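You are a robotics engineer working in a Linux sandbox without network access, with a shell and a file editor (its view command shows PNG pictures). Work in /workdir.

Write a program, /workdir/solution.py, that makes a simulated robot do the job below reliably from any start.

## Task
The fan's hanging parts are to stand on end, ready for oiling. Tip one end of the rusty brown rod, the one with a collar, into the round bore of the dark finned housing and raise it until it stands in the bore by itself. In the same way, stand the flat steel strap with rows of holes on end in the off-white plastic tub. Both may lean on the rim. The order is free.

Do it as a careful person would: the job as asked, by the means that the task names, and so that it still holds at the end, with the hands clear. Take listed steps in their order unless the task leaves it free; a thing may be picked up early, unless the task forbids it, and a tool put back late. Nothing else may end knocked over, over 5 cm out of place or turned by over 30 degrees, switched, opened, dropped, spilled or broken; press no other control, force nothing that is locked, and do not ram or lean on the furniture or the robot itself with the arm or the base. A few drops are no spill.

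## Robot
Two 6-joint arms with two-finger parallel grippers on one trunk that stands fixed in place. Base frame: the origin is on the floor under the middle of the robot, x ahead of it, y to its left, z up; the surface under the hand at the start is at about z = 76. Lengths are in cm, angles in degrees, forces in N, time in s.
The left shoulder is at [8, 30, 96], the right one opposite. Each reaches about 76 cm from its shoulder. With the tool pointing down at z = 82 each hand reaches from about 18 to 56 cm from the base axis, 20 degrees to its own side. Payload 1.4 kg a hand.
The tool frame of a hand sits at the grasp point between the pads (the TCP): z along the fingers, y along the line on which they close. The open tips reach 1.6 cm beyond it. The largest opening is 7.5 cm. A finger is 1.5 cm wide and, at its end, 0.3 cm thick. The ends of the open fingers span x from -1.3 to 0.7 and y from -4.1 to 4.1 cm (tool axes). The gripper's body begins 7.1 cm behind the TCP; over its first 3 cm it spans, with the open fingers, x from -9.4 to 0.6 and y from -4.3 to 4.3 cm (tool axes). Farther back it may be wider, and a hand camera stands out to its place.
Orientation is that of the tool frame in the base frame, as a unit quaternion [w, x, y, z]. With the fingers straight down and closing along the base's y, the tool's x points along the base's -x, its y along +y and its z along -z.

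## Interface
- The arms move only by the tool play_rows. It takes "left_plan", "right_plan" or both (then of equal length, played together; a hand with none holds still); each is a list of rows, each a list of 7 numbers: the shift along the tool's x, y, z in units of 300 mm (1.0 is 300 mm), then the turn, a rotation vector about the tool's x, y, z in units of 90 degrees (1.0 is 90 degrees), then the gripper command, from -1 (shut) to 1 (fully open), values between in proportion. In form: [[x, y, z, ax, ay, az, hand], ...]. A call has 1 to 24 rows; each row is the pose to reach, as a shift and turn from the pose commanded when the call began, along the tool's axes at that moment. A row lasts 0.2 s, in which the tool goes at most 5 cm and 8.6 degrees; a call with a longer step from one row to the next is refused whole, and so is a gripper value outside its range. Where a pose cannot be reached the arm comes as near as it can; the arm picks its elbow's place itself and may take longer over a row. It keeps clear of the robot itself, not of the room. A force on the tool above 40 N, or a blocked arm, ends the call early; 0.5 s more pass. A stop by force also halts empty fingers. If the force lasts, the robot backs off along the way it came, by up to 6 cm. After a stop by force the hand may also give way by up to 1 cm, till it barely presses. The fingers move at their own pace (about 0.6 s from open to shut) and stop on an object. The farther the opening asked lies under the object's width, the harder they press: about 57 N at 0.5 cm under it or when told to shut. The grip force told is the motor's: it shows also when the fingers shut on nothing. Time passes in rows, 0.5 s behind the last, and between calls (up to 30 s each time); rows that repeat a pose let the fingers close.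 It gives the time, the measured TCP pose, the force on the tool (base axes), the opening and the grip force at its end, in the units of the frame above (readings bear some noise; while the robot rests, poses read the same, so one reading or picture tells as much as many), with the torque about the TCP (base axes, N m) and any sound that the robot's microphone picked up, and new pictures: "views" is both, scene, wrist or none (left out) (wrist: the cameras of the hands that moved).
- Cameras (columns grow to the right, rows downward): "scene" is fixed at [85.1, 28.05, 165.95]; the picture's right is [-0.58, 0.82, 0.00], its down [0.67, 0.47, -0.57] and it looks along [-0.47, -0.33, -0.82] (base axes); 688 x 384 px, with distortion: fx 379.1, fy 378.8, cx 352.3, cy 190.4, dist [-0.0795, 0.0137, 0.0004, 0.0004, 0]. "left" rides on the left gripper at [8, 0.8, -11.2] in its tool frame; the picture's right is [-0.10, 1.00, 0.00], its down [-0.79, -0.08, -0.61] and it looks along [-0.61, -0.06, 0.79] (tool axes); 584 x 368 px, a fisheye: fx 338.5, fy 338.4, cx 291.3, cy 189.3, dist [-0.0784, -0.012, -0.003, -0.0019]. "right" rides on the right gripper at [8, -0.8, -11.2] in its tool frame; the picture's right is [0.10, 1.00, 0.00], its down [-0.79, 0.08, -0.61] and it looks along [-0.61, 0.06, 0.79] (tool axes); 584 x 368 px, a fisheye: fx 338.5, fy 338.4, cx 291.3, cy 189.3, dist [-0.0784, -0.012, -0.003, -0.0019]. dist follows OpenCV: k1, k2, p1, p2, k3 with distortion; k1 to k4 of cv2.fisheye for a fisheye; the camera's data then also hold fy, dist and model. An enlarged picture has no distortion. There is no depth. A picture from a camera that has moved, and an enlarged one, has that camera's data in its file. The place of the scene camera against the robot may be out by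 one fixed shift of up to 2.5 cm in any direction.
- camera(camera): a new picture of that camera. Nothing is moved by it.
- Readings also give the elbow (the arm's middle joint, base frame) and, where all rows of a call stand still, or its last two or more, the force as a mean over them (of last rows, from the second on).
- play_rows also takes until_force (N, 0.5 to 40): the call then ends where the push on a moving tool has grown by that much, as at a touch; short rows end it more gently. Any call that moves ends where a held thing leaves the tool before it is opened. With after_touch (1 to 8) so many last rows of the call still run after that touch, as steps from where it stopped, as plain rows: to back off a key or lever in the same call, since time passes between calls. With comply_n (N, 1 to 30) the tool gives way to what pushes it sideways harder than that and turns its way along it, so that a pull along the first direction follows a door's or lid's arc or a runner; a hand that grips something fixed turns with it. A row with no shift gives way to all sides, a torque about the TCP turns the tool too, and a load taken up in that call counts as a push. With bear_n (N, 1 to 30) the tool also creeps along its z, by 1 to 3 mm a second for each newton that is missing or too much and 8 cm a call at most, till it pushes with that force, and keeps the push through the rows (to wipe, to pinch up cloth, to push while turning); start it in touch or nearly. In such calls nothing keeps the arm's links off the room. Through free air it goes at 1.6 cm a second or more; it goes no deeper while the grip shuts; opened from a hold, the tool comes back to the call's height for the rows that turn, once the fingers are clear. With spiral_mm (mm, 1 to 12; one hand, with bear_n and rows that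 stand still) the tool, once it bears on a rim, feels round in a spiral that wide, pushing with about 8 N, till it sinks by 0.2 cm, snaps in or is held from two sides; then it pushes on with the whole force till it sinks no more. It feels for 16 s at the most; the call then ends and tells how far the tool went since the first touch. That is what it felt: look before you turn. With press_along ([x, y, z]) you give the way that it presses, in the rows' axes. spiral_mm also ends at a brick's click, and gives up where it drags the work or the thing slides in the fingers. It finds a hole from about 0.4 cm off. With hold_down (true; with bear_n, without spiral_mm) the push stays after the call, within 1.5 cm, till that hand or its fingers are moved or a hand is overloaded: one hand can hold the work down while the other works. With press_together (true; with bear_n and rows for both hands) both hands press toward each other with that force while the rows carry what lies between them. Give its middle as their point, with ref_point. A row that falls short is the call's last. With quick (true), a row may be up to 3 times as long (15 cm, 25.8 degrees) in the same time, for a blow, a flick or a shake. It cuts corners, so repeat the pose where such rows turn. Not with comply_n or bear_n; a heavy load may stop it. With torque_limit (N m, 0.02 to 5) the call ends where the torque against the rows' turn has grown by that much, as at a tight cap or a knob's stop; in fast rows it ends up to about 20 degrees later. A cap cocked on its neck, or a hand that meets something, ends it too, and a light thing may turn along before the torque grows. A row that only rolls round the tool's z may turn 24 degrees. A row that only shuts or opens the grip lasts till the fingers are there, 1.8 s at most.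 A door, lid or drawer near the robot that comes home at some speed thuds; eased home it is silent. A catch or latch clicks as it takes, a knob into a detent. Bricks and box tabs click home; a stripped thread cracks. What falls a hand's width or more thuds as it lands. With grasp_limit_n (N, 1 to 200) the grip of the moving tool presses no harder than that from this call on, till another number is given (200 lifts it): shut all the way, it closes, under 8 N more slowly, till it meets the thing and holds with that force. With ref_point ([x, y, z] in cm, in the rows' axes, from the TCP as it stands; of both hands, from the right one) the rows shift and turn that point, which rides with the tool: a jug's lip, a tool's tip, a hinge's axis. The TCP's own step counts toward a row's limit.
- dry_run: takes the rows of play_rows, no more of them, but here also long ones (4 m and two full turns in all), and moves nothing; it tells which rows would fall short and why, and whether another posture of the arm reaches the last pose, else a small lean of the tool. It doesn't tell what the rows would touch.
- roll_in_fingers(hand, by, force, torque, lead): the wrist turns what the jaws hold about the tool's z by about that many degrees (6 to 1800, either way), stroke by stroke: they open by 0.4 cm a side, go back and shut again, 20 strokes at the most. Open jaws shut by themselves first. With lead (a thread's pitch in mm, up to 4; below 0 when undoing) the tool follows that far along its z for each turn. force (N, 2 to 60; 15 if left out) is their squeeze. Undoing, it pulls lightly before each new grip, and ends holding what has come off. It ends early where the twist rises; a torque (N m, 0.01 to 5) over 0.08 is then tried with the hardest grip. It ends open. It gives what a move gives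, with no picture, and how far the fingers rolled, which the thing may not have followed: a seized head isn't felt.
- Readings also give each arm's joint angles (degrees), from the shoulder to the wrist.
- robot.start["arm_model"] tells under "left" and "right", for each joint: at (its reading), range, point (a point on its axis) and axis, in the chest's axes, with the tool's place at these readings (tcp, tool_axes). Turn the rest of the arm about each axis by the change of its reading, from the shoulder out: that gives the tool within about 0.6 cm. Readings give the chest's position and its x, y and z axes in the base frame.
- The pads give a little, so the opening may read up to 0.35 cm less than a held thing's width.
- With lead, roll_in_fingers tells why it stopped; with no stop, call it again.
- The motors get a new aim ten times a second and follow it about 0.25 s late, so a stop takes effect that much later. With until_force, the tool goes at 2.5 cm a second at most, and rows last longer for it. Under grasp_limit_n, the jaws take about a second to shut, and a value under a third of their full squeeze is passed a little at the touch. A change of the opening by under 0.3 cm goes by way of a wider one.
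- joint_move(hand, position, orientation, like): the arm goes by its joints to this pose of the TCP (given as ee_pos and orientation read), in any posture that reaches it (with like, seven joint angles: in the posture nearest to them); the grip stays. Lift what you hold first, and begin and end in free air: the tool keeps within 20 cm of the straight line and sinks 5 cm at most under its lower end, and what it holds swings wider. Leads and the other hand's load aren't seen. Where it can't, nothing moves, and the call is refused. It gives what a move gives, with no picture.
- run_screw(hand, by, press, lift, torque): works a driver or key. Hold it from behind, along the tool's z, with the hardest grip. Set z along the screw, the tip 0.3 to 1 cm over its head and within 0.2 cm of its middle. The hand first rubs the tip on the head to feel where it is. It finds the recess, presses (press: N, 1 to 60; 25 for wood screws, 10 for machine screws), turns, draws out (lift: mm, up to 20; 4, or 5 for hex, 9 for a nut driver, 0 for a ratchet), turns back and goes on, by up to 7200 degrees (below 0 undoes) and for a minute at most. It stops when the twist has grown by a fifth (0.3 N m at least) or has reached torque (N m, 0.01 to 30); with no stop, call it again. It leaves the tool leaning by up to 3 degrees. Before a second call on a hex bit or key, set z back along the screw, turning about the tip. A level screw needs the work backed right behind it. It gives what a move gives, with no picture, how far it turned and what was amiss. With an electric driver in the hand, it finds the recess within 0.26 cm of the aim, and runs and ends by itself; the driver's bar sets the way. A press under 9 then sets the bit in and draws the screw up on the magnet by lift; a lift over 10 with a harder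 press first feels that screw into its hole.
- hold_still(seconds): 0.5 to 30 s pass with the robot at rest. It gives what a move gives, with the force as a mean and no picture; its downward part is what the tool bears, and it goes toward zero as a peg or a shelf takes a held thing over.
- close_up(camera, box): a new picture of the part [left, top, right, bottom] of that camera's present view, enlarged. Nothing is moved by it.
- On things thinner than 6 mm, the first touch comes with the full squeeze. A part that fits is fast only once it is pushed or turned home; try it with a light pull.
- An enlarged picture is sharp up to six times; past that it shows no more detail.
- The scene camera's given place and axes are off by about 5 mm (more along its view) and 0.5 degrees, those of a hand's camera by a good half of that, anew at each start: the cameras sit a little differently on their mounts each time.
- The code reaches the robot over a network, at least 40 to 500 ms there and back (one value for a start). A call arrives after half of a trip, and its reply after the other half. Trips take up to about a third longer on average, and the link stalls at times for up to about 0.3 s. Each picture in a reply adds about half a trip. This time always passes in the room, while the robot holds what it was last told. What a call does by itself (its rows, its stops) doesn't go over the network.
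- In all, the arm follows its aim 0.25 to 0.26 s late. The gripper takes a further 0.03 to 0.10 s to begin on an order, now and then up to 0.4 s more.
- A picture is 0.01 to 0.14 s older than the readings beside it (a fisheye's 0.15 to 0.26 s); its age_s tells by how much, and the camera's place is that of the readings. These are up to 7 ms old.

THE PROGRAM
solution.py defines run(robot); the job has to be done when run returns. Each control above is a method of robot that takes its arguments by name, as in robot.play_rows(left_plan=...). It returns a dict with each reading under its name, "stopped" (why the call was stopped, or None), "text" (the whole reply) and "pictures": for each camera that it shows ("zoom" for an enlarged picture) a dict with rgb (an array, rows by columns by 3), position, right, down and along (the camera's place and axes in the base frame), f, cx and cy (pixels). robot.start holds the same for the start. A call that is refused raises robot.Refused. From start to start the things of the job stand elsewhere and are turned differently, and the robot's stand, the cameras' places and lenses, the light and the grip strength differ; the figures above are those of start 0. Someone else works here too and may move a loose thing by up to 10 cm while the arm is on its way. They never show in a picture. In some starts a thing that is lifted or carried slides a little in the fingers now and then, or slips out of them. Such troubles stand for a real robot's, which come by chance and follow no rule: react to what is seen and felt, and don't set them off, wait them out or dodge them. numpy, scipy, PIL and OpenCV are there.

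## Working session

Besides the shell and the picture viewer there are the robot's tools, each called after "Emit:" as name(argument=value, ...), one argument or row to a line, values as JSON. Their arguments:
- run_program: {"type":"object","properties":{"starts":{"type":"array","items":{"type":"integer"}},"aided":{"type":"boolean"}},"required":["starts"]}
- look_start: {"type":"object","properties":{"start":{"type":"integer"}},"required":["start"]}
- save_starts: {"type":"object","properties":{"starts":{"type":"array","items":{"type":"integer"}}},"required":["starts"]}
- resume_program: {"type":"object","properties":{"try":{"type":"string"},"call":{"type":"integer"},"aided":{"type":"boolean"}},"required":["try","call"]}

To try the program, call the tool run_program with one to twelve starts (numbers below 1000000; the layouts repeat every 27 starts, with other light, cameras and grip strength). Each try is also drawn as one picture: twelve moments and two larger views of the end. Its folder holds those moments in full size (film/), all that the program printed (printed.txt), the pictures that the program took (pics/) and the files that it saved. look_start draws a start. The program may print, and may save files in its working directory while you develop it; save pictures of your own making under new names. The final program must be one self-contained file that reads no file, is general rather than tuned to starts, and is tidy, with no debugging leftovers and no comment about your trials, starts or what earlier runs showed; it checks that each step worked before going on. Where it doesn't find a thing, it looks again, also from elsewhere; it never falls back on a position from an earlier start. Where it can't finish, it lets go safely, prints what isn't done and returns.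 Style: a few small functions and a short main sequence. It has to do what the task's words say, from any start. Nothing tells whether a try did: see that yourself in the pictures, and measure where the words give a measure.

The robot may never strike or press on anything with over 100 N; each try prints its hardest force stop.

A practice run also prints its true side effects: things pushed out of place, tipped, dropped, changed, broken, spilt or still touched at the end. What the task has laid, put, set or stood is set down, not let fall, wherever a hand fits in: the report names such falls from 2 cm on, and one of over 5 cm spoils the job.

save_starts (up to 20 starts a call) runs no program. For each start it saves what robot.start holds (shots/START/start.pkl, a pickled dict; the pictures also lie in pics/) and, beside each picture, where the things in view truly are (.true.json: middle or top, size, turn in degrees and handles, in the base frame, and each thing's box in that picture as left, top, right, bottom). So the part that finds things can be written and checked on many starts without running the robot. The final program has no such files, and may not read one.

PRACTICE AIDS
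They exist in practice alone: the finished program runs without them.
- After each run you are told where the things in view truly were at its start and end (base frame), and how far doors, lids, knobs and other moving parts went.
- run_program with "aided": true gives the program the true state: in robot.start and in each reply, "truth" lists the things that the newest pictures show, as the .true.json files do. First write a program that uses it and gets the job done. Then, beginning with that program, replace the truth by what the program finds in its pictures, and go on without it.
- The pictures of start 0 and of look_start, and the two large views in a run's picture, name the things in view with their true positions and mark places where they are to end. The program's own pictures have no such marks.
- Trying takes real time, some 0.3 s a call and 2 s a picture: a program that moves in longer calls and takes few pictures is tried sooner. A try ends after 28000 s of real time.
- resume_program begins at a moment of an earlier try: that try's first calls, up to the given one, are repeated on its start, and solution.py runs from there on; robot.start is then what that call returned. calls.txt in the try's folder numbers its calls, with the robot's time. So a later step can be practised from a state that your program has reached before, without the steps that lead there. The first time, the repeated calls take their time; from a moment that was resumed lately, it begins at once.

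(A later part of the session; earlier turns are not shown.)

```bash
cd /workdir; cat src/p1*.py src/p2*.py
```

```text
"""Stand the rod in the finned housing and the slotted strap in the plastic tub.

Lengths are in cm and angles in degrees; a pose is a 4x4 matrix in the robot's base frame.
"""
import contextlib
import itertools
from collections import Counter
from dataclasses import dataclass, replace

import cv2
import numpy as np
from scipy import ndimage
from scipy.optimize import least_squares
from scipy.spatial import KDTree
from scipy.spatial.distance import cdist
from scipy.spatial.transform import Rotation

TABLE = 76.0


class Trouble(Exception):
    """A step did not go as planned."""


class Slip(Trouble):
    """A thing has left the fingers."""


# ---------------------------------------------------------------- geometry

inv = np.linalg.inv
norm = np.linalg.norm


def shift(x=0.0, y=0.0, z=0.0):
    offset = np.stack(np.broadcast_arrays(x, y, z), -1)
    pose = np.tile(np.eye(4), offset.shape[:-1] + (1, 1))
    pose[..., :3, 3] = offset
    return pose


def spin(axis, degrees):
    angle = np.radians(degrees)
    i, j = {"x": (1, 2), "y": (2, 0), "z": (0, 1)}[axis]
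    pose = np.tile(np.eye(4), np.shape(angle) + (1, 1))
    pose[..., i, i] = pose[..., j, j] = np.cos(angle)
    pose[..., j, i], pose[..., i, j] = np.sin(angle), -np.sin(angle)
    return pose


def to_pose(twist):
    """The pose that six numbers give: a shift and a rotation vector."""
    pose = shift(*twist.T[:3])
    pose[..., :3, :3] = Rotation.from_rotvec(twist[..., 3:], degrees=True).as_matrix()
    return pose


def to_twist(pose):
    return np.r_[pose[:3, 3], Rotation.from_matrix(pose[:3, :3]).as_rotvec(degrees=True)]


def origin(pose):
    return pose[..., :3, 3]


def apply(pose, points):
    return points @ np.swapaxes(pose[..., :3, :3], -1, -2) + pose[..., None, :3, 3]


def grid(*axes):
    return np.stack(np.meshgrid(*axes, indexing="ij"), -1)


def box(xs, ys, zs, count=2):
    return grid(*(np.linspace(*span, count) for span in (xs, ys, zs))).reshape(-1, 3)


def circle(radius, count):
    angle = np.arange(count) * 2 * np.pi / count
    return radius * np.c_[np.cos(angle), np.sin(angle), 0 * angle]


# ---------------------------------------------------------------- the robot's build

SIDE = {"left": 1, "right": -1}
UPPER_ARM, FOREARM, WRIST_LINK, KINK = 26.4, 25.2, 7.4, 13.77
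WRIST = np.array([-4.37, 0.0, -16.64])
JOINT_LOW = np.array([-140, -88, 13.8, -88, -88, -118])
JOINT_HIGH = np.array([140, 118, 175, 88, 88, 118])
GIVE = np.array([0, 0.06, 0.07, 0.51, 0.57, 0.57])      # how far 1 kg on a lever of 1 cm bends each joint
PLINTH = np.array([[-10, 16], [-44.5, 44.5], [80, 86]])
COLUMN = np.array([[-2.5, 2.5], [-2.5, 2.5], [86, 150]])
FINGERTIP = np.array([-0.3, 0.0, 1.6])
OPEN = 7.5


def arm_base(hand):
    return np.array([6.0, 30.0 * SIDE[hand], 96.0])


def links(hand, q):
    """Poses of shoulder, elbow, forearm's end, wrist and tool at the joint angles q."""
    q = np.moveaxis(np.asarray(q, float), -1, 0)
    shoulder = shift(*arm_base(hand)) @ spin("z", q[0]) @ shift(x=2) @ spin("y", q[1])
    elbow = shoulder @ shift(z=UPPER_ARM) @ spin("y", q[2] - KINK)
    forearm = elbow @ shift(z=FOREARM) @ spin("y", q[3] + KINK)
    wrist = forearm @ shift(z=WRIST_LINK)
    tool = wrist @ spin("x", -q[4]) @ spin("z", -q[5]) @ shift(*-WRIST)
    return shoulder, elbow, forearm, wrist, tool


def forward(hand, q):
    return links(hand, q)[-1]


def inverse(hand, tool):
    """Joint angles for a tool pose, and the room (about cm) left to the arm's limits."""
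    x, y, z = np.moveaxis(origin(tool @ shift(*WRIST)) - arm_base(hand), -1, 0)
    yaw = np.degrees(np.arctan2(y, x))
    turned = spin("z", -yaw) @ tool
    side = np.degrees(np.arcsin(np.clip(turned[..., 1, 2], -1, 1)))
    pitch = (np.degrees(np.arctan2(turned[..., 0, 2], turned[..., 2, 2])) + 45) % 360 - 45
    roll = np.degrees(np.arctan2(-turned[..., 1, 0], turned[..., 1, 1]))
    out = np.hypot(x, y) - 2 - WRIST_LINK * np.sin(np.radians(pitch))
    up = z - WRIST_LINK * np.cos(np.radians(pitch))
    span = np.hypot(out, up)
    bend = np.arccos(np.clip((span**2 - UPPER_ARM**2 - FOREARM**2) / (2 * UPPER_ARM * FOREARM), -1, 1))
    shoulder = np.degrees(np.arctan2(out, up) - np.arctan2(FOREARM * np.sin(bend), UPPER_ARM + FOREARM * np.cos(bend)))
    elbow = np.degrees(bend) + KINK
    q = np.stack([yaw, shoulder, elbow, pitch - shoulder - elbow, side, roll], -1)
    to_limits = np.minimum(q - JOINT_LOW, JOINT_HIGH - q).min(-1)
    return q, np.minimum(UPPER_ARM + FOREARM - span, to_limits / 4)


def within_reach(hand, tool):
    return forward(hand, inverse(hand, tool)[0].clip(JOINT_LOW + (0, 0, 4, 0, 0, 0), JOINT_HIGH))


def sag(hand, q, load):
    """By how much the weight of a held thing bends each joint."""
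    if load is None:
        return 0 * q
    heights = (forward(hand, q[..., None, :] + np.eye(7, 6, -1)) @ inv(load.tool))[..., 2, 3]
    return load.thing.mass * GIVE * np.degrees(heights[..., :1] - heights[..., 1:])


def hand_parts(width):
    """The fingers, body, motor, camera and camera stalk as convex point sets in the tool frame."""
    parts = []
    for side in (1, -1):
        tip = box((-1.2, 0.6), (side * width / 2, side * (width / 2 + 0.4)), (1.6, 1.6))
        root = box((-9.4, 0.6), (side * width / 2, side * (width / 2 + 2.7)), (-7.1, -7.1))
        parts.append(np.concatenate([tip + (root - tip) * share for share in np.linspace(0, 1, 4)]))
    return parts + [box((-9.4, 0.6), (-4.4, 4.4), (-10.1, -7.1), 3), box((-7.9, -0.9), (-3.5, 3.5), (-20, -10), 3),
                    box((7.4, 11.2), (-2.5, 2.5), (-14.8, -11.2)), box((0, 7.4), (-1, 1), (-14.5, -12.5))]


def arm_parts(hand, q, width):
    """The whole arm as convex point sets in the base frame."""
    *joints, tool = links(hand, q)
    joints = [arm_base(hand) - (0, 0, 6)] + [origin(joint) for joint in joints]
    ball = np.concatenate([apply(spin("y", turn), circle(5, 8)) for turn in (0, 45, 90, 135)])
    limbs = [(np.linspace(a, b, 4)[:, None] + ball).reshape(-1, 3) for a, b in zip(joints, joints[1:])]
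    return limbs + [apply(tool, part) for part in hand_parts(width)]


# ---------------------------------------------------------------- moving an arm

class Arm:
    """One arm. Goals are true poses: the sag and the joint errors that the cameras reveal are allowed for."""

    def __init__(self, robot, hand):
        self.robot, self.hand, self.reply = robot, hand, robot.start
        self.aim = self.reading()
        self.opening = OPEN
        self.error = np.zeros(6)
        self.load = None

    def read(self, name):
        return self.reply[f"{self.hand}_{name}"]

    def reading(self):
        pose = shift(*self.read("ee_pos"))
        pose[:3, :3] = Rotation.from_quat(np.roll(self.read("orientation"), -1)).as_matrix()
        return pose

    def angles(self):
        return inverse(self.hand, self.reading())[0]

    def pose(self):
        return forward(self.hand, self.angles() + self.error)

    def holding(self):
        return self.load is not None and -0.6 < self.read("gripper_width") - 2 * self.load.thing.half_width < 1

    def play(self, path, pace=(4.7, 8.3), retries=3):
        """Command poses one after the other, at most so many cm and degrees a row. Returns whether all were allowed."""
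        poses, path = [], within_reach(self.hand, np.array(path))
        for start, end in zip([self.aim, *path], path):
            twist = to_twist(inv(start) @ end)
            count = int(max(norm(twist.reshape(2, 3), axis=1) / pace)) + 1
            poses += [start @ to_pose(twist * n / count) for n in range(1, count + 1)]
        part, rest, nod = poses[:20], poses[20:], self.nod(poses[:20][-1])
        rows = [[*to_twist(inv(self.aim) @ pose) / np.repeat([30, 90], 3), 2 * self.opening / OPEN - 1] for pose in part + nod]
        self.reply, self.aim = self.robot.play_rows(**{self.hand + "_plan": np.array(rows).tolist()}), part[-1]
        stopped = self.reply["stopped"] or ""
        allowed = not stopped and "short by" not in self.reply["text"]
        if not allowed:
            self.restate()
        if "blocked" in stopped and nod and retries:
            return self.play(part[-1:] + rest, pace, retries - 1)
        if stopped:
            raise (Slip if "left the tool" in stopped else Trouble)(stopped)
        return (not rest or self.play(rest, pace, retries)) and allowed

    def nod(self, pose):
        """An arm that rests far under its aim counts as blocked. These poses let it arrive from above, borne by its friction."""
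        q = inverse(self.hand, pose)[0]
        bend = sag(self.hand, q, self.load)
        if pose[2, 3] - forward(self.hand, q + bend)[2, 3] < 4.5:
            return []
        return list(within_reach(self.hand, forward(self.hand, q - np.outer([0.35, 0.6, 0.3, 0], bend))))

    def restate(self):
        """Where the commanded pose is no longer known, command one outright that keeps the arm where it is."""
        self.aim = within_reach(self.hand, forward(self.hand, self.angles() - self.holding() * sag(self.hand, self.angles(), self.load)))
        turn = np.roll(Rotation.from_matrix(self.aim[:3, :3]).as_quat(), 1)
        with contextlib.suppress(self.robot.Refused):
            self.reply = self.robot.joint_move(hand=self.hand, position=origin(self.aim).tolist(), orientation=turn.tolist(), like=self.read("joint angles"))

    def grip(self, opening):
        self.opening = min(opening, OPEN)
        self.play([self.aim] * 7)

    def relax(self, share=1.0):
        """Take back that share of the push on what the hand touches."""
        self.play([self.aim @ to_pose(share * to_twist(inv(self.aim) @ self.reading()))])

    def miss(self, goal):
        """How many cm and degrees the hand is from the goal."""
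        return norm(to_twist(inv(self.pose()) @ goal).reshape(2, 3), axis=1)

    def move(self, goal):
        """Go straight by what the joints lack to the goal."""
        lack = inverse(self.hand, goal)[0] - self.angles() - self.error
        return self.play([forward(self.hand, inverse(self.hand, self.aim)[0] + lack)], pace=(1.5, 4))

    def settle(self, goal):
        """Move until the soft joints have really brought the hand to the goal."""
        for _ in range(6):
            if all(self.miss(goal) < (0.3, 1)):
                return
            self.move(goal)
        if any(self.miss(goal) > (2, 6)):
            raise Trouble(f"the {self.hand} hand does not get to its goal")

    def swing(self, stations):
        """Go by the joints through the stations, easing in and out."""
        knots = np.r_[[inverse(self.hand, self.aim)[0]], stations - self.error - sag(self.hand, stations, self.load)]
        poses = forward(self.hand, np.concatenate([np.linspace(a, b, 400) for a, b in zip(knots, knots[1:])]))
        steps = inv(poses[:-1]) @ poses[1:]
        turns = np.degrees(Rotation.from_matrix(steps[:, :3, :3]).magnitude())
        rows = np.cumsum(np.maximum(norm(origin(steps), axis=1) / 4, turns / 7)) * (1.5 if self.load else 1)
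        ends = np.linspace(0, 1, int(1.25 * rows[-1]) + 3)[1:]
        ends = (ends - 0.2 * np.sin(2 * np.pi * ends) / (2 * np.pi)) * rows[-1]
        self.play([*poses[1:][np.searchsorted(rows, ends[:-1])], poses[-1], poses[-1]])

    def sink(self, pose_at, height, up=(0, 0, 1), deepest=-6):
        """Follow poses of falling height, which should meet a floor at 0, until the hand is borne up. Returns the height."""
        for _ in range(40):
            borne = origin(self.reading() - self.aim) @ up
            if borne > 1.6 or norm(self.read("contact_force")) > 20 or height < deepest:
                break
            lower = height - np.clip(max(height, -borne) / 3, 0.5, 3)
            goal = pose_at(lower)
            allowed = self.move(goal)
            height = lower + (height - lower) * (origin(self.pose() - goal) @ up) / (origin(pose_at(height) - goal) @ up)
            if any(self.miss(pose_at(height)) > (3, 8)):
                raise Trouble(f"the {self.hand} hand was pushed aside")
            if not allowed:
                break
        return height


# ---------------------------------------------------------------- pictures

WORKSPACE = np.array([[-5.0, 100.0], [-90.0, 90.0]])


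def plane(bounds, step, z):
    return grid(*(np.arange(low, high, step) for low, high in bounds), [z])[:, :, 0]


def square(half):
    return np.array([[-half, half]] * 2, float)


def blur(image, weight, sigma):
    """Gaussian mean of the image over the weighted pixels."""
    weight = weight.astype(np.float32)
    return cv2.GaussianBlur(image * weight, (0, 0), sigma) / (cv2.GaussianBlur(weight, (0, 0), sigma) + 1e-5)


class View:
    """A picture with its camera. Colours are relative to the bench top, and NaN where the robot is in the way."""

    def __init__(self, camera, picture, arms):
        self.camera, self.picture = camera, picture
        self.q = arms[camera].angles() if camera in arms else None
        self.given = shift(*picture["position"])
        self.given[:3, :3] = np.transpose([picture["right"], picture["down"], picture["along"]])
        self.pose = self.given
        self.colour = picture["rgb"].astype(np.float32)
        self.colour[self.hidden(arms)] = np.nan
        seen = self.sample(plane(WORKSPACE, 1.0, TABLE)).reshape(-1, 3)
        seen = seen[np.isfinite(seen[:, 0])]
        seen = seen[np.argsort(seen.sum(1))] if len(seen) > 20 else np.full((20, 3), np.nan)
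        self.colour /= np.median(seen[int(0.6 * len(seen)):int(0.95 * len(seen))], 0) + 1

    def project(self, points):
        """Pixels of points in the base frame; NaN for those far off the camera's axis."""
        x, y, z = np.tensordot(self.pose[:3, :3], points - origin(self.pose), (0, -1)).astype(np.float32)
        off_axis = np.hypot(x, y) + 1e-9
        angle = np.arctan2(off_axis, z)
        angle = np.where(angle < 1.3, angle, np.nan)
        lens = self.picture
        radius, terms = (angle, 4) if lens.get("model") == "fisheye" else (np.tan(angle), 2)
        bulge = np.polyval(np.float32([1, *lens.get("dist", ())[:terms]])[::-1], radius * radius)
        scale = lens["f"] * radius * bulge / off_axis
        return np.stack([x * scale + lens["cx"], y * scale + lens["cy"]], -1)

    def hidden(self, arms):
        """Mask of the pixels that show the robot or lie outside the lens's circle."""
        parts = [box(*PLINTH, 12), box(*COLUMN, 12)]
        for arm in arms.values():
            parts += arm_parts(arm.hand, arm.angles(), arm.read("gripper_width"))
        mask = np.zeros(self.colour.shape[:2], np.uint8)
        for part in parts:
            pixels = self.project(part)
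            pixels = pixels[np.isfinite(pixels[:, 0])].astype(np.int32)
            if len(pixels) > 2 and norm(part.mean(0) - origin(self.pose)) > 5:
                cv2.fillConvexPoly(mask, cv2.convexHull(pixels), 1)
        if self.q is not None:
            rows, columns = np.indices(mask.shape)
            mask[np.hypot(columns - self.picture["cx"], rows - self.picture["cy"]) > 305] = 1
        return cv2.dilate(mask, np.ones((11, 11))) > 0

    def sample(self, points, image=None):
        """Colours seen along the lines of sight through a 2-D array of points."""
        pixels = np.nan_to_num(self.project(points), nan=-9).astype(np.float32)
        image = self.colour if image is None else image
        return cv2.remap(image, pixels, None, cv2.INTER_LINEAR, borderValue=(np.nan,) * 4)

    def bare(self):
        """1 where the picture shows the smooth, light bench top, 0 where something else, NaN where the robot."""
        grey = np.log(np.nan_to_num(self.colour.mean(-1)) + 0.1)
        smooth = np.abs(cv2.GaussianBlur(grey, (0, 0), 1) - cv2.GaussianBlur(grey, (0, 0), 3)) < 0.07
        light = likeness(cv2.GaussianBlur(self.colour, (3, 3), 0), BENCH) > 0.5
        return cv2.morphologyEx(np.float32(smooth & light), cv2.MORPH_OPEN, np.ones((7, 7))) + 0 * self.colour[..., 0]

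    def find_marks(self):
        """Scratches and stains of the bench top: their directions from the camera, and descriptors."""
        coarse = plane(WORKSPACE, 2.0, TABLE)
        near = coarse[np.isfinite(self.sample(coarse)[..., 0]) & (norm(coarse - origin(self.pose), axis=-1) < self.picture["f"] / 5)]
        self.rays, self.marks = np.zeros((0, 3)), np.zeros((0, 128), np.float32)
        if len(near) < 20:
            return
        points = plane(np.c_[near.min(0), near.max(0)][:2], 0.12, TABLE)
        grey = np.nan_to_num(self.sample(points).mean(-1))
        light = cv2.erode(np.uint8(grey > 0.55), np.ones((5, 5)))
        grey = np.log(grey + 0.1)
        detail = np.clip(128 + 1500.0 * light * (blur(grey, light, 1.2) - blur(grey, light, 10)), 0, 255)
        keys, marks = cv2.SIFT_create(2500, contrastThreshold=0.015).detectAndCompute(np.uint8(detail), light)
        if keys:
            places = points[0, 0] + 0.12 * np.array([(key.pt[1], key.pt[0], 0) for key in keys])
            self.rays = apply(inv(self.pose), places)
            self.marks = np.sqrt(marks / marks.sum(1, keepdims=True))


def on_table(poses, rays):
    """Where rays, given in their cameras' frames, meet the bench top."""
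    way = np.einsum("...ij,...j->...i", poses[..., :3, :3], rays)
    return (origin(poses) + way * (TABLE - poses[..., 2, 3:]) / way[..., 2:])[..., :2]


def common_marks(a, b, gate):
    """Pairs of rays along which two views see the same marks of the bench top, at most the gate apart."""
    if min(len(a.rays), len(b.rays)) < 20 or norm(origin(a.pose) - origin(b.pose)) < 4 * gate:
        return []
    at_a, at_b = on_table(a.pose, a.rays), on_table(b.pose, b.rays)
    shared = np.flatnonzero(KDTree(at_b).query(at_a)[0] < 2)
    apart = cdist(at_a[shared], at_b)
    alike = np.where(apart < 7, a.marks[shared] @ b.marks.T, 0)
    rows, j = np.arange(len(shared)), alike.argmax(1)
    first, alike[rows, j] = alike[rows, j], 0
    sure = (1 - first < 0.64 * (1 - alike.max(1))) & (apart[rows, j] < gate)
    i, j = shared[sure], j[sure]
    if len(set(j)) < 15:
        return []
    agree = cv2.findHomography(at_a[i], at_b[j], cv2.RANSAC, 0.3)[1].ravel() > 0
    i, j = i[agree], j[agree]
    if len(set(j)) < 15 or abs(at_a[i].std(0).sum() / at_b[j].std(0).sum() - 1) > 0.15:
        return []
    return list(zip(a.rays[i], b.rays[j]))[::1 + len(i) // 30]


def adjust(views, matches):
    """Correct the cameras' poses so that matched marks coincide. Returns each arm's joint errors."""
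    handheld = {hand: [n for n, view in enumerate(views) if view.camera == hand] for hand in SIDE}
    q = {hand: np.array([views[n].q for n in handheld[hand]]) for hand in SIDE}
    mounts = {hand: inv(forward(hand, q[hand])) @ [views[n].given for n in handheld[hand]] for hand in SIDE}
    scene = [n for n, view in enumerate(views) if view.camera == "scene"]
    first, second, rays_a, rays_b = (np.array([match[k] for match in matches]) for k in range(4))
    spread = np.array([[1.2] * 3 + [0.4] * 3] + [[0.2] * 3 + [0.25] * 3] * 2 + [[1.3] * 6] * 2 + [[0.4] * 6] * sum(map(len, q.values())))

    def unpack(x):
        x = x.reshape(-1, 6) * spread
        poses = np.array([view.given for view in views])
        poses[scene] = poses[scene] @ to_pose(x[0])
        own = dict(zip(SIDE, np.split(x[5:], [len(q["left"])])))
        for k, hand in enumerate(SIDE):
            poses[handheld[hand]] = forward(hand, q[hand] + x[3 + k] + own[hand]) @ mounts[hand] @ to_pose(x[1 + k])
        return poses, {hand: (x[3 + k], own[hand][-1]) for k, hand in enumerate(SIDE)}

    def misfit(x):
        poses = unpack(x)[0]
        gaps = (on_table(poses[first], rays_a) - on_table(poses[second], rays_b)).ravel() / 0.2
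        return np.r_[x, gaps / (1 + gaps**2) ** 0.25]

    x = np.zeros(spread.size)
    poses, errors = unpack(least_squares(misfit, x, method="lm", max_nfev=7 * len(x)).x if matches else x)
    for view, pose in zip(views, poses):
        view.pose = pose
    return errors
```

```bash
cd /workdir; cat src/p3*.py src/p4*.py
```

```text
# ---------------------------------------------------------------- finding things

@dataclass(frozen=True)
class Thing:
    """A thing's outline (a rounded rectangle at height z) and its ranges of lightness, warmth and redness."""
    name: str
    half_length: float
    half_width: float
    rounding: float
    z: float
    colour: tuple
    least_fit: float
    mass: float = 0.0
    depth: float = 0.0
    wall: float = 0.0
    play: float = 0.0       # how far from a vessel's middle its thing touches the rim

    def distance(self, points):
        """Signed distance from the outline, in the thing's own frame."""
        over = np.abs(points[..., :2]) - (self.half_length, self.half_width) + self.rounding
        return norm(np.maximum(over, 0), axis=-1) + np.minimum(over.max(-1), 0) - self.rounding


ROD = Thing("rod", 15.2, 1.2, 0, TABLE + 1.4, ((0.0, 0.55), (0.2, 0.8), (0.04, 0.2)), 0.45, mass=0.5)
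STRAP = Thing("strap", 7.0, 2.2, 0, TABLE + 0.4, ((0.2, 0.85), (0.05, 0.3), (-0.05, 0.04)), 0.54, mass=0.15)
HOUSING = Thing("housing", 5.0, 5.0, 5.0, TABLE + 13.5, ((-1, 0.32), (0.12, 0.7), (0.0, 0.15)), 0.33, depth=13.5, wall=2.7, play=3.8)
TUB = Thing("tub", 5.2, 5.2, 5.2, TABLE + 8.7, ((0.15, 1.4), (0.08, 0.45), (-0.12, 0.015)), 0.6, depth=8.3, wall=0.3, play=4.5)
BENCH = ((0.6, 1.6), (-0.12, 0.22), (-0.06, 0.04))
VESSEL = {STRAP: TUB, ROD: HOUSING}


def tints(colour):
    red, green, blue = np.moveaxis(np.log(colour + 0.05), -1, 0)
    return colour.mean(-1), red - blue, (red + blue) / 2 - green


def likeness(colour, ranges):
    """1 for colours well within the ranges, 0 for those well outside."""
    within = [np.minimum(tint - low, high - tint) / soft for tint, (low, high), soft in zip(tints(colour), ranges, (0.12, 0.08, 0.025))]
    return np.clip(np.min(within, 0) + 0.5, 0, 1)


def evidence(views, thing, points, step):
    """Over a plane of points, averaged over the views: seen at all, the thing's colour, and the lie of edges."""
    total = np.zeros((4,) + points.shape[:2], np.float32)
    for view in views:
        if np.isnan(view.sample(points[::6, ::6])).all():
            continue
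        sight = points - origin(view.pose)
        colour = view.sample(points)
        colour[-sight[..., 2] < 0.3 * norm(sight, axis=-1)] = np.nan
        grey, warmth, _ = tints(colour)
        slopes = [np.gradient(cv2.GaussianBlur(tint, (5, 5), 0.18 / step), step) for tint in (np.log(grey + 0.1), 3 * warmth)]
        doubled = np.array([(dx + 1j * dy) ** 2 for dx, dy in slopes])
        edge = doubled.sum(0) * (np.abs(doubled).sum(0) + 0.04) ** -1
        total += np.nan_to_num([np.isfinite(grey), likeness(colour, thing.colour), edge.real, edge.imag])
    return total / np.maximum(total[0], 1)


def best_fit(views, thing, frame, bounds, step, turns, prior):
    """How well (1 at best) and where the outline fits best in the frame's plane. The prior scores places."""
    margin = step * np.ceil((thing.half_length + 2.5) / step)
    points = apply(frame, plane(bounds + (-margin, margin), step, 0))
    seen, like, edge_cos, edge_sin = evidence(views, thing, points, step)
    patch = plane(square(margin) + (0, step / 2), step, 0)
    inner = (slice(len(patch) // 2, -(len(patch) // 2)),) * 2
    bonus = prior(points[inner])
    fits = []
    for turn in [0] if thing.rounding else turns:
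        distance = thing.distance(apply(spin("z", -turn), patch))
        dx, dy = np.gradient(distance, step)
        inside, outside, rim = (k / k.sum() for k in (distance < -0.2, np.abs(distance - 1.5) < 0.7, np.exp(-(distance / 0.25) ** 2)))
        contrast = inside - (0.1 if thing.rounding else 0.5) * outside
        layers = [(seen, inside), (like, contrast), (edge_cos, rim * (dx**2 - dy**2)), (edge_sin, rim * 2 * dx * dy)]
        shown, filled, *edges = (cv2.filter2D(image, -1, kernel)[inner] for image, kernel in layers)
        score = (filled + (sum(edges) - shown) / 2) / (0.25 + 0.75 * shown) + bonus
        pose = frame @ spin("z", turn)
        pose[:3, 3] = points[inner].reshape(-1, 3)[score.argmax()]
        fits.append((score.max(), pose))
    return max(fits, key=lambda fit: fit[0])


def nearness(pose, weight):
    return lambda points: -weight * norm(points - origin(pose), axis=-1)


def find(views, thing, frame, bounds, prior):
    """The best fit of a thing that rests on the bench, and its pose."""
    pose = best_fit(views, thing, frame, bounds, 0.35, np.arange(-90, 90, 4), prior)[1]
    return best_fit(views, thing, pose, square(1.5), 0.12, np.arange(-4, 4.1), nearness(pose, 0.004))


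def collar_first(views, pose):
    """The rod's pose with x toward its lighter, warmer collar."""
    spots = apply(pose, grid([-12.7, -7, 7, 12.7], np.linspace(-0.7, 0.7, 8), [0])[:, :, 0])
    votes = 0
    for view in views:
        grey, warmth, _ = tints(view.sample(spots).mean(1))
        glow = np.log(grey + 0.05) + 2 * warmth
        votes += np.nan_to_num(np.clip(glow[[0, 3]] - glow[[1, 2]] - 0.25, -0.3, 0.3)) @ (-1, 1)
    return pose if votes >= 0 else pose @ spin("z", 180)


def swung(view, thing, grip):
    """By what angle a held thing's foot has sunk about the grip, a frame between the pads; told by the taper of its sides."""
    grey = cv2.GaussianBlur(np.log(view.picture["rgb"].mean(-1, dtype=np.float32) + 10), (1, 5), 0)
    step = np.abs(np.roll(grey, 1, 1) - np.roll(grey, -1, 1))
    step /= step + 0.08
    along, widths = np.linspace(1.5, 6, 24), 0
    lines = grid(*[np.arange(0.55, 1.3, 0.007) * thing.half_width] * 2).reshape(-1, 2)
    for side in (1, -1):
        outermost = step - (np.roll(step, 3 * side, 1) + np.roll(step, 5 * side, 1)) / 2
        points = apply(grip, origin(shift(along, side * np.linspace(*lines.T, len(along), axis=1))))
        widths = widths + lines[np.nansum(view.sample(points, outermost), 1).argmax()]
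    eye = origin(inv(grip) @ view.pose)
    near, far = eye + (origin(shift(along[[0, -1]])) - eye) * 2 * thing.half_width / widths[:, None]
    x, _, z = far - (near + (0, 0, -0.4)) / 2
    return np.degrees(np.arctan2(-z, x))


def pooled(layers):
    """The mean of arrays, one for each view, in which NaN means unseen; what only one of several views sees counts half."""
    total = count = views = 0
    for views, layer in enumerate(layers, 1):
        total, count = total + np.nan_to_num(layer), count + np.isfinite(layer)
    return total / np.maximum(count, min(views, 2))


def traits(view, thing, poses, buried):
    """Along both sides of a thing in these poses: the contrast of its edge, and the unevenness of its margin and of its row of holes."""
    middle = apply(poses, origin(shift(np.linspace(0.3, 2 * thing.half_length - buried, 14 if buried else 22) - thing.half_length)))
    sight = middle[:, 0] - origin(view.pose)
    across = np.cross(poses[:, :3, 0], sight / norm(sight, axis=1, keepdims=True))
    broadside = norm(across, axis=1, keepdims=True)
    across = across / broadside if thing is ROD else poses[:, :3, 1]
    lines = (thing.half_width + 0.35, thing.half_width - 0.3, 1.0)
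    colour = np.array([[view.sample(middle + side * line * across[:, None]) for side in (1, -1)] for line in lines])
    grey = np.log(colour.mean(-1) + 0.1)
    edges = likeness(colour[1], thing.colour) * np.tanh(np.abs(grey[0] - grey[1]) / 0.2) * np.minimum(2 * broadside, 1)
    return np.r_[[edges], np.tanh((ndimage.convolve1d(grey[1:], (1, -2, 1)) / 0.2) ** 2)]


def shown(views, thing, poses, buried=0):
    """How well (1 at best) the views show a thing in poses of any attitude, but for that length of its foot."""
    edges, margins, holes = pooled(traits(view, thing, poses, buried) for view in views).mean(3)
    return edges.min(0) * ((1 if thing is ROD else holes.min(0)) - margins.mean(0))


def refine(views, thing, poses, buried=0):
    """How well the thing is shown in the best pose near the given ones, and that pose."""
    chance = np.random.default_rng(0)
    for spread in (1, 0.5, 0.25, 0.12):
        twists = chance.normal(0, spread, (6000, 6)) * (0.3 if buried else 1.5, 1, 1, 8, 2.5, 3)
        poses = np.resize(poses, (6000, 4, 4)) @ to_pose(twists)
        scores = shown(views, thing, poses, buried)
        poses = poses[np.argsort(-scores)[:100]]
    return scores.max(), poses[0]


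def find_fallen(views, thing, allowed):
    """The best fit of a thing that may lean on something or stand on end, and its pose, with z upward or toward the robot."""
    points, chance = grid(*(np.arange(*span) for span in WORKSPACE), TABLE + np.arange(2 * thing.half_length)), np.random.default_rng(0)
    like = pooled(likeness(view.sample(points.reshape(len(points), -1, 3)), thing.colour) for view in views).reshape(points.shape[:3]) ** 2
    slender = (like - 2 * ndimage.gaussian_filter(like, 2.5)) * allowed(points)
    middles = points.reshape(-1, 3)[np.argsort(-slender.ravel())[:1500]].repeat(150, 0)
    poses = shift(*middles.T) @ spin("z", chance.uniform(0, 360, len(middles))) @ spin("y", 90 * chance.random(len(middles)) ** 2)
    axes = apply(poses, origin(shift(np.linspace(-1, 1, 9) * (thing.half_length - 1)))) - points[0, 0, 0]
    scores = ndimage.map_coordinates(slender, axes.T, order=1).mean(0) - 0.02 * np.abs(axes[:, -1, 2] - 1)
    fit, pose = refine(views, thing, poses[np.argsort(-scores)[:500]])
    _, y, z = ((0, 0, 1) - origin(pose) * (0.002, 0.002, 0)) @ pose[:3, :3]
    return fit, pose @ spin("x", np.degrees(np.arctan2(-y, z)) if thing is ROD else 180 * (z < 0))


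def propped(thing, poses):
    """Whether a thing in these poses rests on anything but the bench alone."""
    return np.abs(poses[..., 2, 3] - thing.z) > 0.01


# ---------------------------------------------------------------- what is known of the bench

CELL = 0.5


def lookout(hand, outward, roll=0):
    """Joint angles from which the hand's camera overlooks the bench; with a roll it looks back from farther out."""
    shoulder = 20 if roll else -5
    return np.array([SIDE[hand] * outward, shoulder, 91 - shoulder, 83, 0, SIDE[hand] * roll])


def lookup(chart, points):
    index = ((points[..., :2] - WORKSPACE[:, 0]) / CELL + 0.5).astype(int)
    return chart[index[..., 0].clip(0, chart.shape[0] - 1), index[..., 1].clip(0, chart.shape[1] - 1)]


def box_distance(bounds, points):
    over = np.abs(points - bounds.mean(1)) - np.ptp(bounds, axis=1) / 2
    return norm(np.maximum(over, 0), axis=-1) + np.minimum(over.max(-1), 0)


def body_distance(thing, pose, points):
    """Distance from a thing's body; a vessel's reaches from its rim down to the bench."""
    local = (points - origin(pose)) @ pose[:3, :3]
    if thing in VESSEL:
        return box_distance(np.outer([thing.half_length, thing.half_width, thing.z - TABLE], [-1, 1]), local)
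    return post_distance(thing.half_width + thing.wall, 0, local)


def post_distance(radius, top, points):
    beside, above = norm(points[..., :2], axis=-1) - radius, points[..., 2] - top
    return np.hypot(np.maximum(beside, 0), np.maximum(above, 0)) + np.minimum(np.maximum(beside, above), 0)


class World:
    """The arms, the places of the job's things and a chart of everything else."""

    def __init__(self, robot):
        self.robot = robot
        self.arms = {hand: Arm(robot, hand) for hand in SIDE}
        self.errors = {hand: np.zeros(6) for hand in SIDE}
        self.scene = View("scene", robot.start["pictures"]["scene"], self.arms)
        self.views, self.matches, self.places, self.stood, self.setbacks = [], [], {}, set(), Counter()
        self.patience = 7.0
        self.ceiling = np.zeros(plane(WORKSPACE, CELL, 0).shape[:2])
        self.off_bench = self.free = self.ceiling

    def snap(self, hand):
        return View(hand, self.robot.camera(camera=hand)["pictures"][hand], self.arms)

    def zoom(self, corners):
        """A list with an enlarged scene picture that holds the given pixels; empty if they are out of view."""
        low, high = np.nan_to_num([corners.min(0), corners.max(0)]).clip(0, self.scene.colour.shape[1::-1]).astype(int)
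        if min(high - low) < 20:
            return []
        view = View("scene", self.robot.close_up(camera="scene", box=[*low.tolist(), *high.tolist()])["pictures"]["zoom"], self.arms)
        view.pose = self.scene.pose
        return [view]

    def zoom_on(self, pose, radius):
        return self.zoom(self.scene.project(origin(pose) + circle(radius, 12)))

    def tiles(self):
        """Enlarged scene pictures of all that the arms could reach."""
        reach = plane(WORKSPACE, 3, TABLE).reshape(-1, 3)
        pixels = self.scene.project(reach[(reach[:, 0] > 10) & (norm(reach[:, :2], axis=1) < 85)])
        size = np.array(self.scene.colour.shape[1::-1]) / 3
        boxes = [np.array([corner - 0.04, corner + 1.04]) * size for corner in grid(range(3), range(3)).reshape(-1, 2)]
        return [view for low, high in boxes if ((pixels > low) & (pixels < high)).all(1).sum() > 12 for view in self.zoom(np.array([low, high]))]

    def register(self, views, rough=False):
        """Tie new views to the known ones, and so learn where the cameras and the hands truly are."""
        known = len(self.views)
        for view in views:
            if view.q is not None:
                view.pose = forward(view.camera, view.q + self.errors[view.camera]) @ inv(forward(view.camera, view.q)) @ view.given
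            view.find_marks()
        self.views += views
        pairs = [(n, m, a, b) for (m, b), (n, a) in itertools.combinations(enumerate(self.views), 2) if n >= known and m < 24]
        if rough:
            adjust(self.views, [(n, m, *rays) for n, m, a, b in pairs if (a.q is None) != (b.q is None) for rays in common_marks(a, b, 7)])
        self.matches += [(n, m, *rays) for n, m, a, b in pairs for rays in common_marks(a, b, 2)]
        for hand, (steady, latest) in adjust(self.views + [self.scene], self.matches).items():
            self.errors[hand] = steady
            self.arms[hand].error = steady + latest * (views[-1].camera == hand)

    def outline_bench(self):
        """Chart the distance from the stretch of bench whose marks were matched."""
        marks = [(on_table(self.views[n].pose, a), on_table(self.views[m].pose, b)) for n, m, a, b in self.matches]
        marks = np.array([a for a, b in marks if norm(a - b) < 0.2])
        beyond = np.ones(self.ceiling.shape, np.uint8)
        if len(marks):
            cv2.fillConvexPoly(beyond, cv2.convexHull(np.int32((marks - WORKSPACE[:, 0]) / CELL)[:, ::-1].copy()), 0)
            self.off_bench = ndimage.distance_transform_edt(beyond) * CELL

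    def chart(self, views):
        """Carve away all space through which some view sees bare bench; other things may stand in what is left."""
        points = plane(WORKSPACE, CELL, TABLE)
        masks = [view.bare() for view in views]
        solid, heights = np.ones(points.shape[:2], bool), np.zeros(points.shape[:2])
        for height in range(19):
            seen = np.array([view.sample(points + (0, 0, height), mask) for view, mask in zip(views, masks)])
            own = np.zeros_like(solid)
            for thing, pose in self.places.items():
                margin = {ROD: 2, STRAP: 1.2, TUB: 0.9, HOUSING: 4.3 if height > 9 else -np.inf}[thing]
                own |= body_distance(thing, pose, points + (0, 0, height)) < margin
            if height == 0:
                free = own | ((seen >= 0.5).sum(0) > (seen < 0.5).sum(0))
            solid &= (seen < 0.5).any(0) & ~(seen >= 0.5).any(0) & ~own
            heights += solid
        heights[box_distance(PLINTH, points + (0, 0, 7)) < 5] = 0
        cone = -2.5 * norm(plane(square(3) + (0, CELL), CELL, 0), axis=-1)
        self.ceiling = ndimage.grey_dilation(np.where(heights > 0, TABLE + heights + 0.5, TABLE - 20), structure=cone)
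        patches = ndimage.label(free & (self.off_bench < 1))[0]
        bench = patches == 1 + np.bincount(patches.ravel(), minlength=2)[1:].argmax()
        self.free = ndimage.distance_transform_edt(ndimage.binary_closing(bench)) * CELL

    def in_vessel(self, thing, pose):
        vessel = VESSEL[thing]
        return vessel in self.places and body_distance(vessel, self.places[vessel], apply(pose, spine(thing))).min() < -3.5

    def room(self, points, but=(), over_bench=False):
        """Distances from what is surely there (the robot's trunk, the job's things) and from what the chart only suspects."""
        sure = [box_distance(part, points) - 1 for part in (PLINTH, COLUMN)] + [points[..., 2] - TABLE] * over_bench
        sure += [body_distance(thing, pose, points) for thing, pose in self.places.items() if thing not in but]
        for thing, vessel in VESSEL.items():
            if vessel in self.places and thing not in self.places:
                sure.append(post_distance(4 + thing.half_length / 2.2, 2 * thing.half_length - vessel.depth, points - origin(self.places[vessel])))
        return np.min(sure, 0), (points[..., 2] - lookup(self.ceiling, points)) / 1.5
```

```bash
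cd /workdir; cat src/p5*.py
```

```text
# ---------------------------------------------------------------- planning

HOVER = 8.0
IMPOSSIBLE = 100.0
HANDOVER = 6.0


@dataclass
class Grasp:
    """A way to hold a thing. In the hand, the thing's x axis points to its foot, on the camera's side."""
    thing: Thing
    hand: str
    turned: int             # 180 if the foot is the lying thing's other end
    offset: float           # from the thing's middle to the fingertips, away from the foot
    flat: np.ndarray        # the tool's pose in the thing's frame as it is taken
    cost: float
    for_standing: bool
    swing: float = 0.0      # how far the foot has since sunk about the grip

    def on(self, place):
        return place @ spin("z", self.turned) @ self.flat

    @property
    def tool(self):
        return shift(x=-self.offset) @ spin("y", -self.swing) @ shift(x=self.offset) @ self.flat


@dataclass
class Stand:
    """How a held thing goes into its vessel: tipped in at one tilt, raised to another on the way down and leant on the rim."""
    thing: Thing
    facing: float           # bearing of the hand from the thing
    leaning: float          # bearing toward which the top leans
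    entry_tilt: float
    tilt: float

    def pose(self, vessel, height):
        """The thing's pose with its foot so high over the vessel's floor."""
        depth, play = VESSEL[self.thing].depth, VESSEL[self.thing].play
        share = np.clip(height / (depth + 1), 0, 1)
        aside = (play - depth * np.tan(np.radians(self.tilt))) * (1 - share)
        foot = shift(*origin(vessel)) @ spin("z", self.leaning) @ shift(x=aside, z=height - depth)
        lean = spin("y", self.tilt + (self.entry_tilt - self.tilt) * share**2)
        return foot @ lean @ spin("z", self.facing - self.leaning) @ spin("y", 90) @ shift(x=-self.thing.half_length)


def opening(thing):
    return min(2 * thing.half_width + 3, 7.0)


def spine(thing):
    """Points that span a thing, in its frame."""
    return grid(np.linspace(-1, 1, 9) * thing.half_length, np.array([-1, 1]) * thing.half_width, [0]).reshape(-1, 3)


def outline(load, tool):
    return apply(tool @ inv(load.tool), spine(load.thing))


def heading(pose):
    return np.degrees(np.arctan2(pose[..., 1, 0], pose[..., 0, 0]))


def strain(room, wanted, needed=-np.inf):
    return (np.clip(wanted - room, 0, 3 * wanted) / wanted) ** 2 + IMPOSSIBLE * (room < needed)


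def arm_room(world, hand, q, width, but, over_bench):
    """Least distances of hand and forearm from what is surely there and from what is suspected."""
    _, elbow, forearm, wrist, tool = links(hand, q)
    joints = np.stack([origin(wrist), origin(forearm), origin(elbow + forearm) / 2], -2)
    points = np.concatenate([apply(tool, np.concatenate(hand_parts(width))), joints], -2)
    girth = np.r_[np.zeros(points.shape[-2] - 3), 4.5, 4.5, 4.5]
    return [(room - girth).min(-1) for room in world.room(points, but, over_bench)]


def hand_cost(world, hand, tools, width, but, reach=0.5, over_bench=False):
    """How awkward tool poses are: near the arm's limits, or near something."""
    q, spare = inverse(hand, tools)
    cost = 3 * strain(spare, reach + 3, reach) + (q[..., 4] / 90) ** 2
    ok = cost < IMPOSSIBLE
    sure, suspected = arm_room(world, hand, q[ok], width, but, over_bench)
    cost[ok] += 6 * strain(sure, 3, 0.6) + 3 * strain(suspected, 2.5)
    return cost


def travel_cost(world, arm, q):
    """How unfit postures are for passing through; a load is best carried low and over bare bench."""
    carried, tools = [arm.load.thing] if arm.load else [], forward(arm.hand, q)
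    rooms = np.array(arm_room(world, arm.hand, q, arm.opening, carried, True))
    cost = strain(inverse(arm.hand, tools)[1], 2)
    if arm.load:
        points = outline(arm.load, tools)
        rooms = np.minimum(rooms, np.min(world.room(points, carried, True), -1))
        cost += (points[..., 2].mean(-1) - TABLE) / 100 + 0.25 * (lookup(world.free, points) < 1).mean(-1)
    return cost + 4 * strain(rooms[0], 8, 1.5) + 2 * strain(rooms[1], 6)


def route(world, arm, goal):
    """Stations in joint space that take the arm and its load to the goal by the best of many ways."""
    chance = np.random.default_rng(0)
    best = np.linspace(arm.angles() + arm.error, goal, 4)
    for spread in (1, 0.5, 0.25) if arm.load else (1,):
        detours = chance.normal(0, 1, (200, 1, 6)) + chance.normal(0, 0.6, (200, 2, 6))
        detours *= np.linspace(0, spread, 200)[:, None, None] * (10, 25, 25, 30, 10, 15)
        knots = best + np.pad(detours, ((0, 0), (1, 1), (0, 0)))
        knots[:, 1:3] = knots[:, 1:3].clip(JOINT_LOW + 6, JOINT_HIGH - 6)
        q = np.linspace(knots[:, :-1], knots[:, 1:], 8, axis=2)
        steps = norm(np.diff(origin(forward(arm.hand, q)), axis=2), axis=-1) + norm(np.diff(q, axis=2), axis=-1) / 5
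        costs = (travel_cost(world, arm, (q[:, :, 1:] + q[:, :, :-1]) / 2) + 0.15) * steps
        best = knots[costs.sum((1, 2)).argmin()]
    return best[1:]


def vantage(world, arm, point, avoid=()):
    """A tool pose from which the hand's camera sees a point past the fingers, and its bearing, if possible none of those to avoid."""
    bearing, slope, distance, side = grid(np.arange(0, 360, 15), (20, 35, 50, 62), (28, 36, 46, 58), (-25, 25)).reshape(-1, 4).T
    eye = shift(*point) @ spin("z", bearing) @ spin("y", slope) @ shift(z=distance) @ spin("y", 180)
    tools = eye @ spin("z", 180) @ spin("x", side) @ spin("y", 30) @ shift(x=-8, z=11.2)
    q, spare = inverse(arm.hand, tools)
    costs = travel_cost(world, arm, q) + strain(spare, 3, 1) + (distance / 50) ** 2 + (slope / 80) ** 2 + norm(q - arm.angles(), axis=1) / 200
    for used in avoid:
        costs += 3 * np.cos(np.radians(bearing - used) / 2) ** 8
    return tools[costs.argmin()], bearing[costs.argmin()]


def grasps(world, thing):
    """All the ways in which a hand might take a lying thing; those that have failed cost more."""
    if thing is ROD:
        ways = itertools.product(SIDE, (0, 180), (-10, -6, -1.5, 1, 3, 5, 7, 10), (-22, -10, 0, 12, 24), (-35, -18, 0, 18, 35))
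    else:
        ways = itertools.product(SIDE, (0, 180), (-4, 0, 3.5, 4.7), (-20, -10, 0, 12, 22, 30), (0,))
    for hand, turned, offset, pitch, side in ways:
        tips = shift(x=-offset, z=TABLE - thing.z + 1.2 * abs(np.tan(np.radians(side))) + abs(pitch) / 60)
        flat = tips @ spin("x", 180 + side) @ spin("y", pitch) @ shift(*-FINGERTIP)
        if thing is ROD:
            cost = (pitch / 35) ** 2 + (side / 15) ** 2 + ((offset + (-1.4 if turned else 1.4)) / 3.5) ** 2
        else:
            cost = (pitch / 22) ** 2 + (offset / 4.7) ** 4
        cost += world.setbacks[thing, hand, turned, offset]
        yield Grasp(thing, hand, turned, offset, flat, cost, 0 < offset < 8 and not side and (thing is STRAP or not turned))


def grasp_cost(world, grasp, places):
    tools = grasp.on(places)
    path = np.stack([tools @ shift(z=along) for along in (-HOVER, 1)])
    steep = places[:, 2, 2].min() < 0.85
    return hand_cost(world, grasp.hand, path, opening(grasp.thing), [grasp.thing], over_bench=steep).max(0) + grasp.cost


def grasp_pose(world, grasp):
    """The tool pose that takes the thing where it is; a little to one side if a finger comes close to something else."""
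    asides = np.linspace(-0.8, 0.8, 5)
    tools = grasp.on(world.places[grasp.thing]) @ shift(y=asides)
    return tools[np.argmin(hand_cost(world, grasp.hand, tools, opening(grasp.thing), [grasp.thing]) + 1.5 * asides**2)]


def best_stand(world, grasp):
    """The cheapest way to stand the thing up from this grasp, and its cost."""
    thing = grasp.thing
    vessel, depth = world.places[VESSEL[thing]], VESSEL[thing].depth
    x, y, _ = arm_base(grasp.hand) - origin(vessel)
    leans, tilts = (range(0, 360, 45), ((9, 9), (22, 9))) if thing is ROD else ((0, 180), ((10, 10), (24, 10), (24, 22)))
    facings = np.degrees(np.arctan2(y, x)) + np.arange(-90, 91, 10)
    choices = np.array([(facing, facing + lean, *tilt) for facing, lean, tilt in itertools.product(facings, leans, tilts)]).T
    stands = Stand(thing, *choices)
    path = np.stack([stands.pose(vessel, height) for height in (depth + 5, depth / 2, 0)]) @ grasp.tool
    costs = hand_cost(world, grasp.hand, np.r_[path, path[-1:] @ shift(z=-9)], 2 * thing.half_width + 2, [thing], 1.5, True)
    costs = costs.max(0) + costs.mean(0) / 2 + (stands.entry_tilt / 40) ** 2 + (stands.tilt / 20) ** 4
    return costs.min(), Stand(thing, *choices[:, costs.argmin()])


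def apart(thing, pose, other):
    return norm(apply(pose, spine(thing)) - apply(other, spine(thing)), axis=1).max()


def pinned(thing, poses):
    """Whether the thing lies too close to the plinth to be lifted."""
    over = apply(poses, spine(thing))
    over[..., 2] = PLINTH[2].mean()
    return (box_distance(PLINTH, over).min(-1) < 2) & ~propped(thing, poses)


def between(start, end, share):
    """Poses on the bench that lead from one to another."""
    turn = (heading(end) - heading(start) + 180) % 360 - 180
    place = origin(start) + np.multiply.outer(share, origin(end) - origin(start))
    return shift(*np.moveaxis(place, -1, 0)) @ spin("z", heading(start) + np.multiply.outer(share, turn))


def spots(world, thing):
    """Poses on bare bench, clear of everything, where the thing could be put down; many are near where it lies."""
    now, chance = world.places[thing], np.random.default_rng(0)
    far = shift(*chance.uniform((15, -60), (62, 60), (4000, 2)).T, thing.z) @ spin("z", chance.uniform(0, 360, 4000))
    near = shift(*chance.normal(now[:2, 3], 9, (1500, 2)).T, thing.z) @ spin("z", chance.normal(heading(now), 25, 1500))
    picks = []
    for poses, count in ((far, 300), (near, 120)):
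        points = apply(poses, spine(thing))
        clear = (lookup(world.free, points).min(1) > 2) & (world.room(points, [thing])[0].min(1) > 3.5) & ~pinned(thing, poses)
        picks.append(poses[clear][:count])
    return np.concatenate(picks)


def slide_cost(world, thing, ends):
    """How awkward it is to slide the thing straight to these poses."""
    points = apply(between(world.places[thing], ends, np.linspace(0.15, 1, 8)), spine(thing))
    sure, suspected = world.room(points, [thing])
    return (6 * strain(sure.min((0, 2)), 1.5, 0.3) + 4 * strain(suspected.min(2), 1).mean(0)
            + norm(np.diff(points, axis=0), axis=-1).sum(0).max(1) / 8)


def resting_place(world, grasp):
    """A spot, near where the thing was taken, on which the hand can well lay it down again."""
    places = spots(world, grasp.thing)
    return places[np.argmin(grasp_cost(world, grasp, places) + norm(origin(places) - origin(world.places[grasp.thing]), axis=1) / 20)]


def plan(world, thing):
    """The next move for a lying thing: a grasp, and a better spot to put it, or None if it can be stood up at once."""
    now, options = world.places[thing], list(grasps(world, thing))
    stuck = pinned(thing, now)
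    finish = np.array([best_stand(world, grasp)[0] if grasp.for_standing else np.inf for grasp in options])
    take = np.array([grasp_cost(world, grasp, now[None])[0] for grasp in options])
    cost, best, spot = np.inf if stuck else np.min(take + finish), np.argmin(take + finish), None
    if cost > HANDOVER + finish.min() + 1:
        places = spots(world, thing)
        useful = (finish < min(finish.min() + 4, IMPOSSIBLE)) | (take < min(take.min() + 4, IMPOSSIBLE)) | [grasp.cost < 0.2 for grasp in options]
        hold = np.array([grasp_cost(world, grasp, places) if use else np.full(len(places), np.inf) for grasp, use in zip(options, useful)])
        rest = (hold + finish[:, None]).min(0)
        rest = np.minimum(rest, (hold + HANDOVER + (hold + rest).min(1, keepdims=True)).min(0))
        way = slide_cost(world, thing, places) if stuck else norm(origin(places) - origin(now), axis=1) / 40
        total = take[:, None] + HANDOVER + way + hold + rest
        if total.min() < cost:
            best, index = np.unravel_index(total.argmin(), total.shape)
            cost, spot = total.min(), places[index]
    if cost >= IMPOSSIBLE:
        raise Trouble(f"no way is seen to take the {thing.name} to the {VESSEL[thing].name}")
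    return options[best], spot
```

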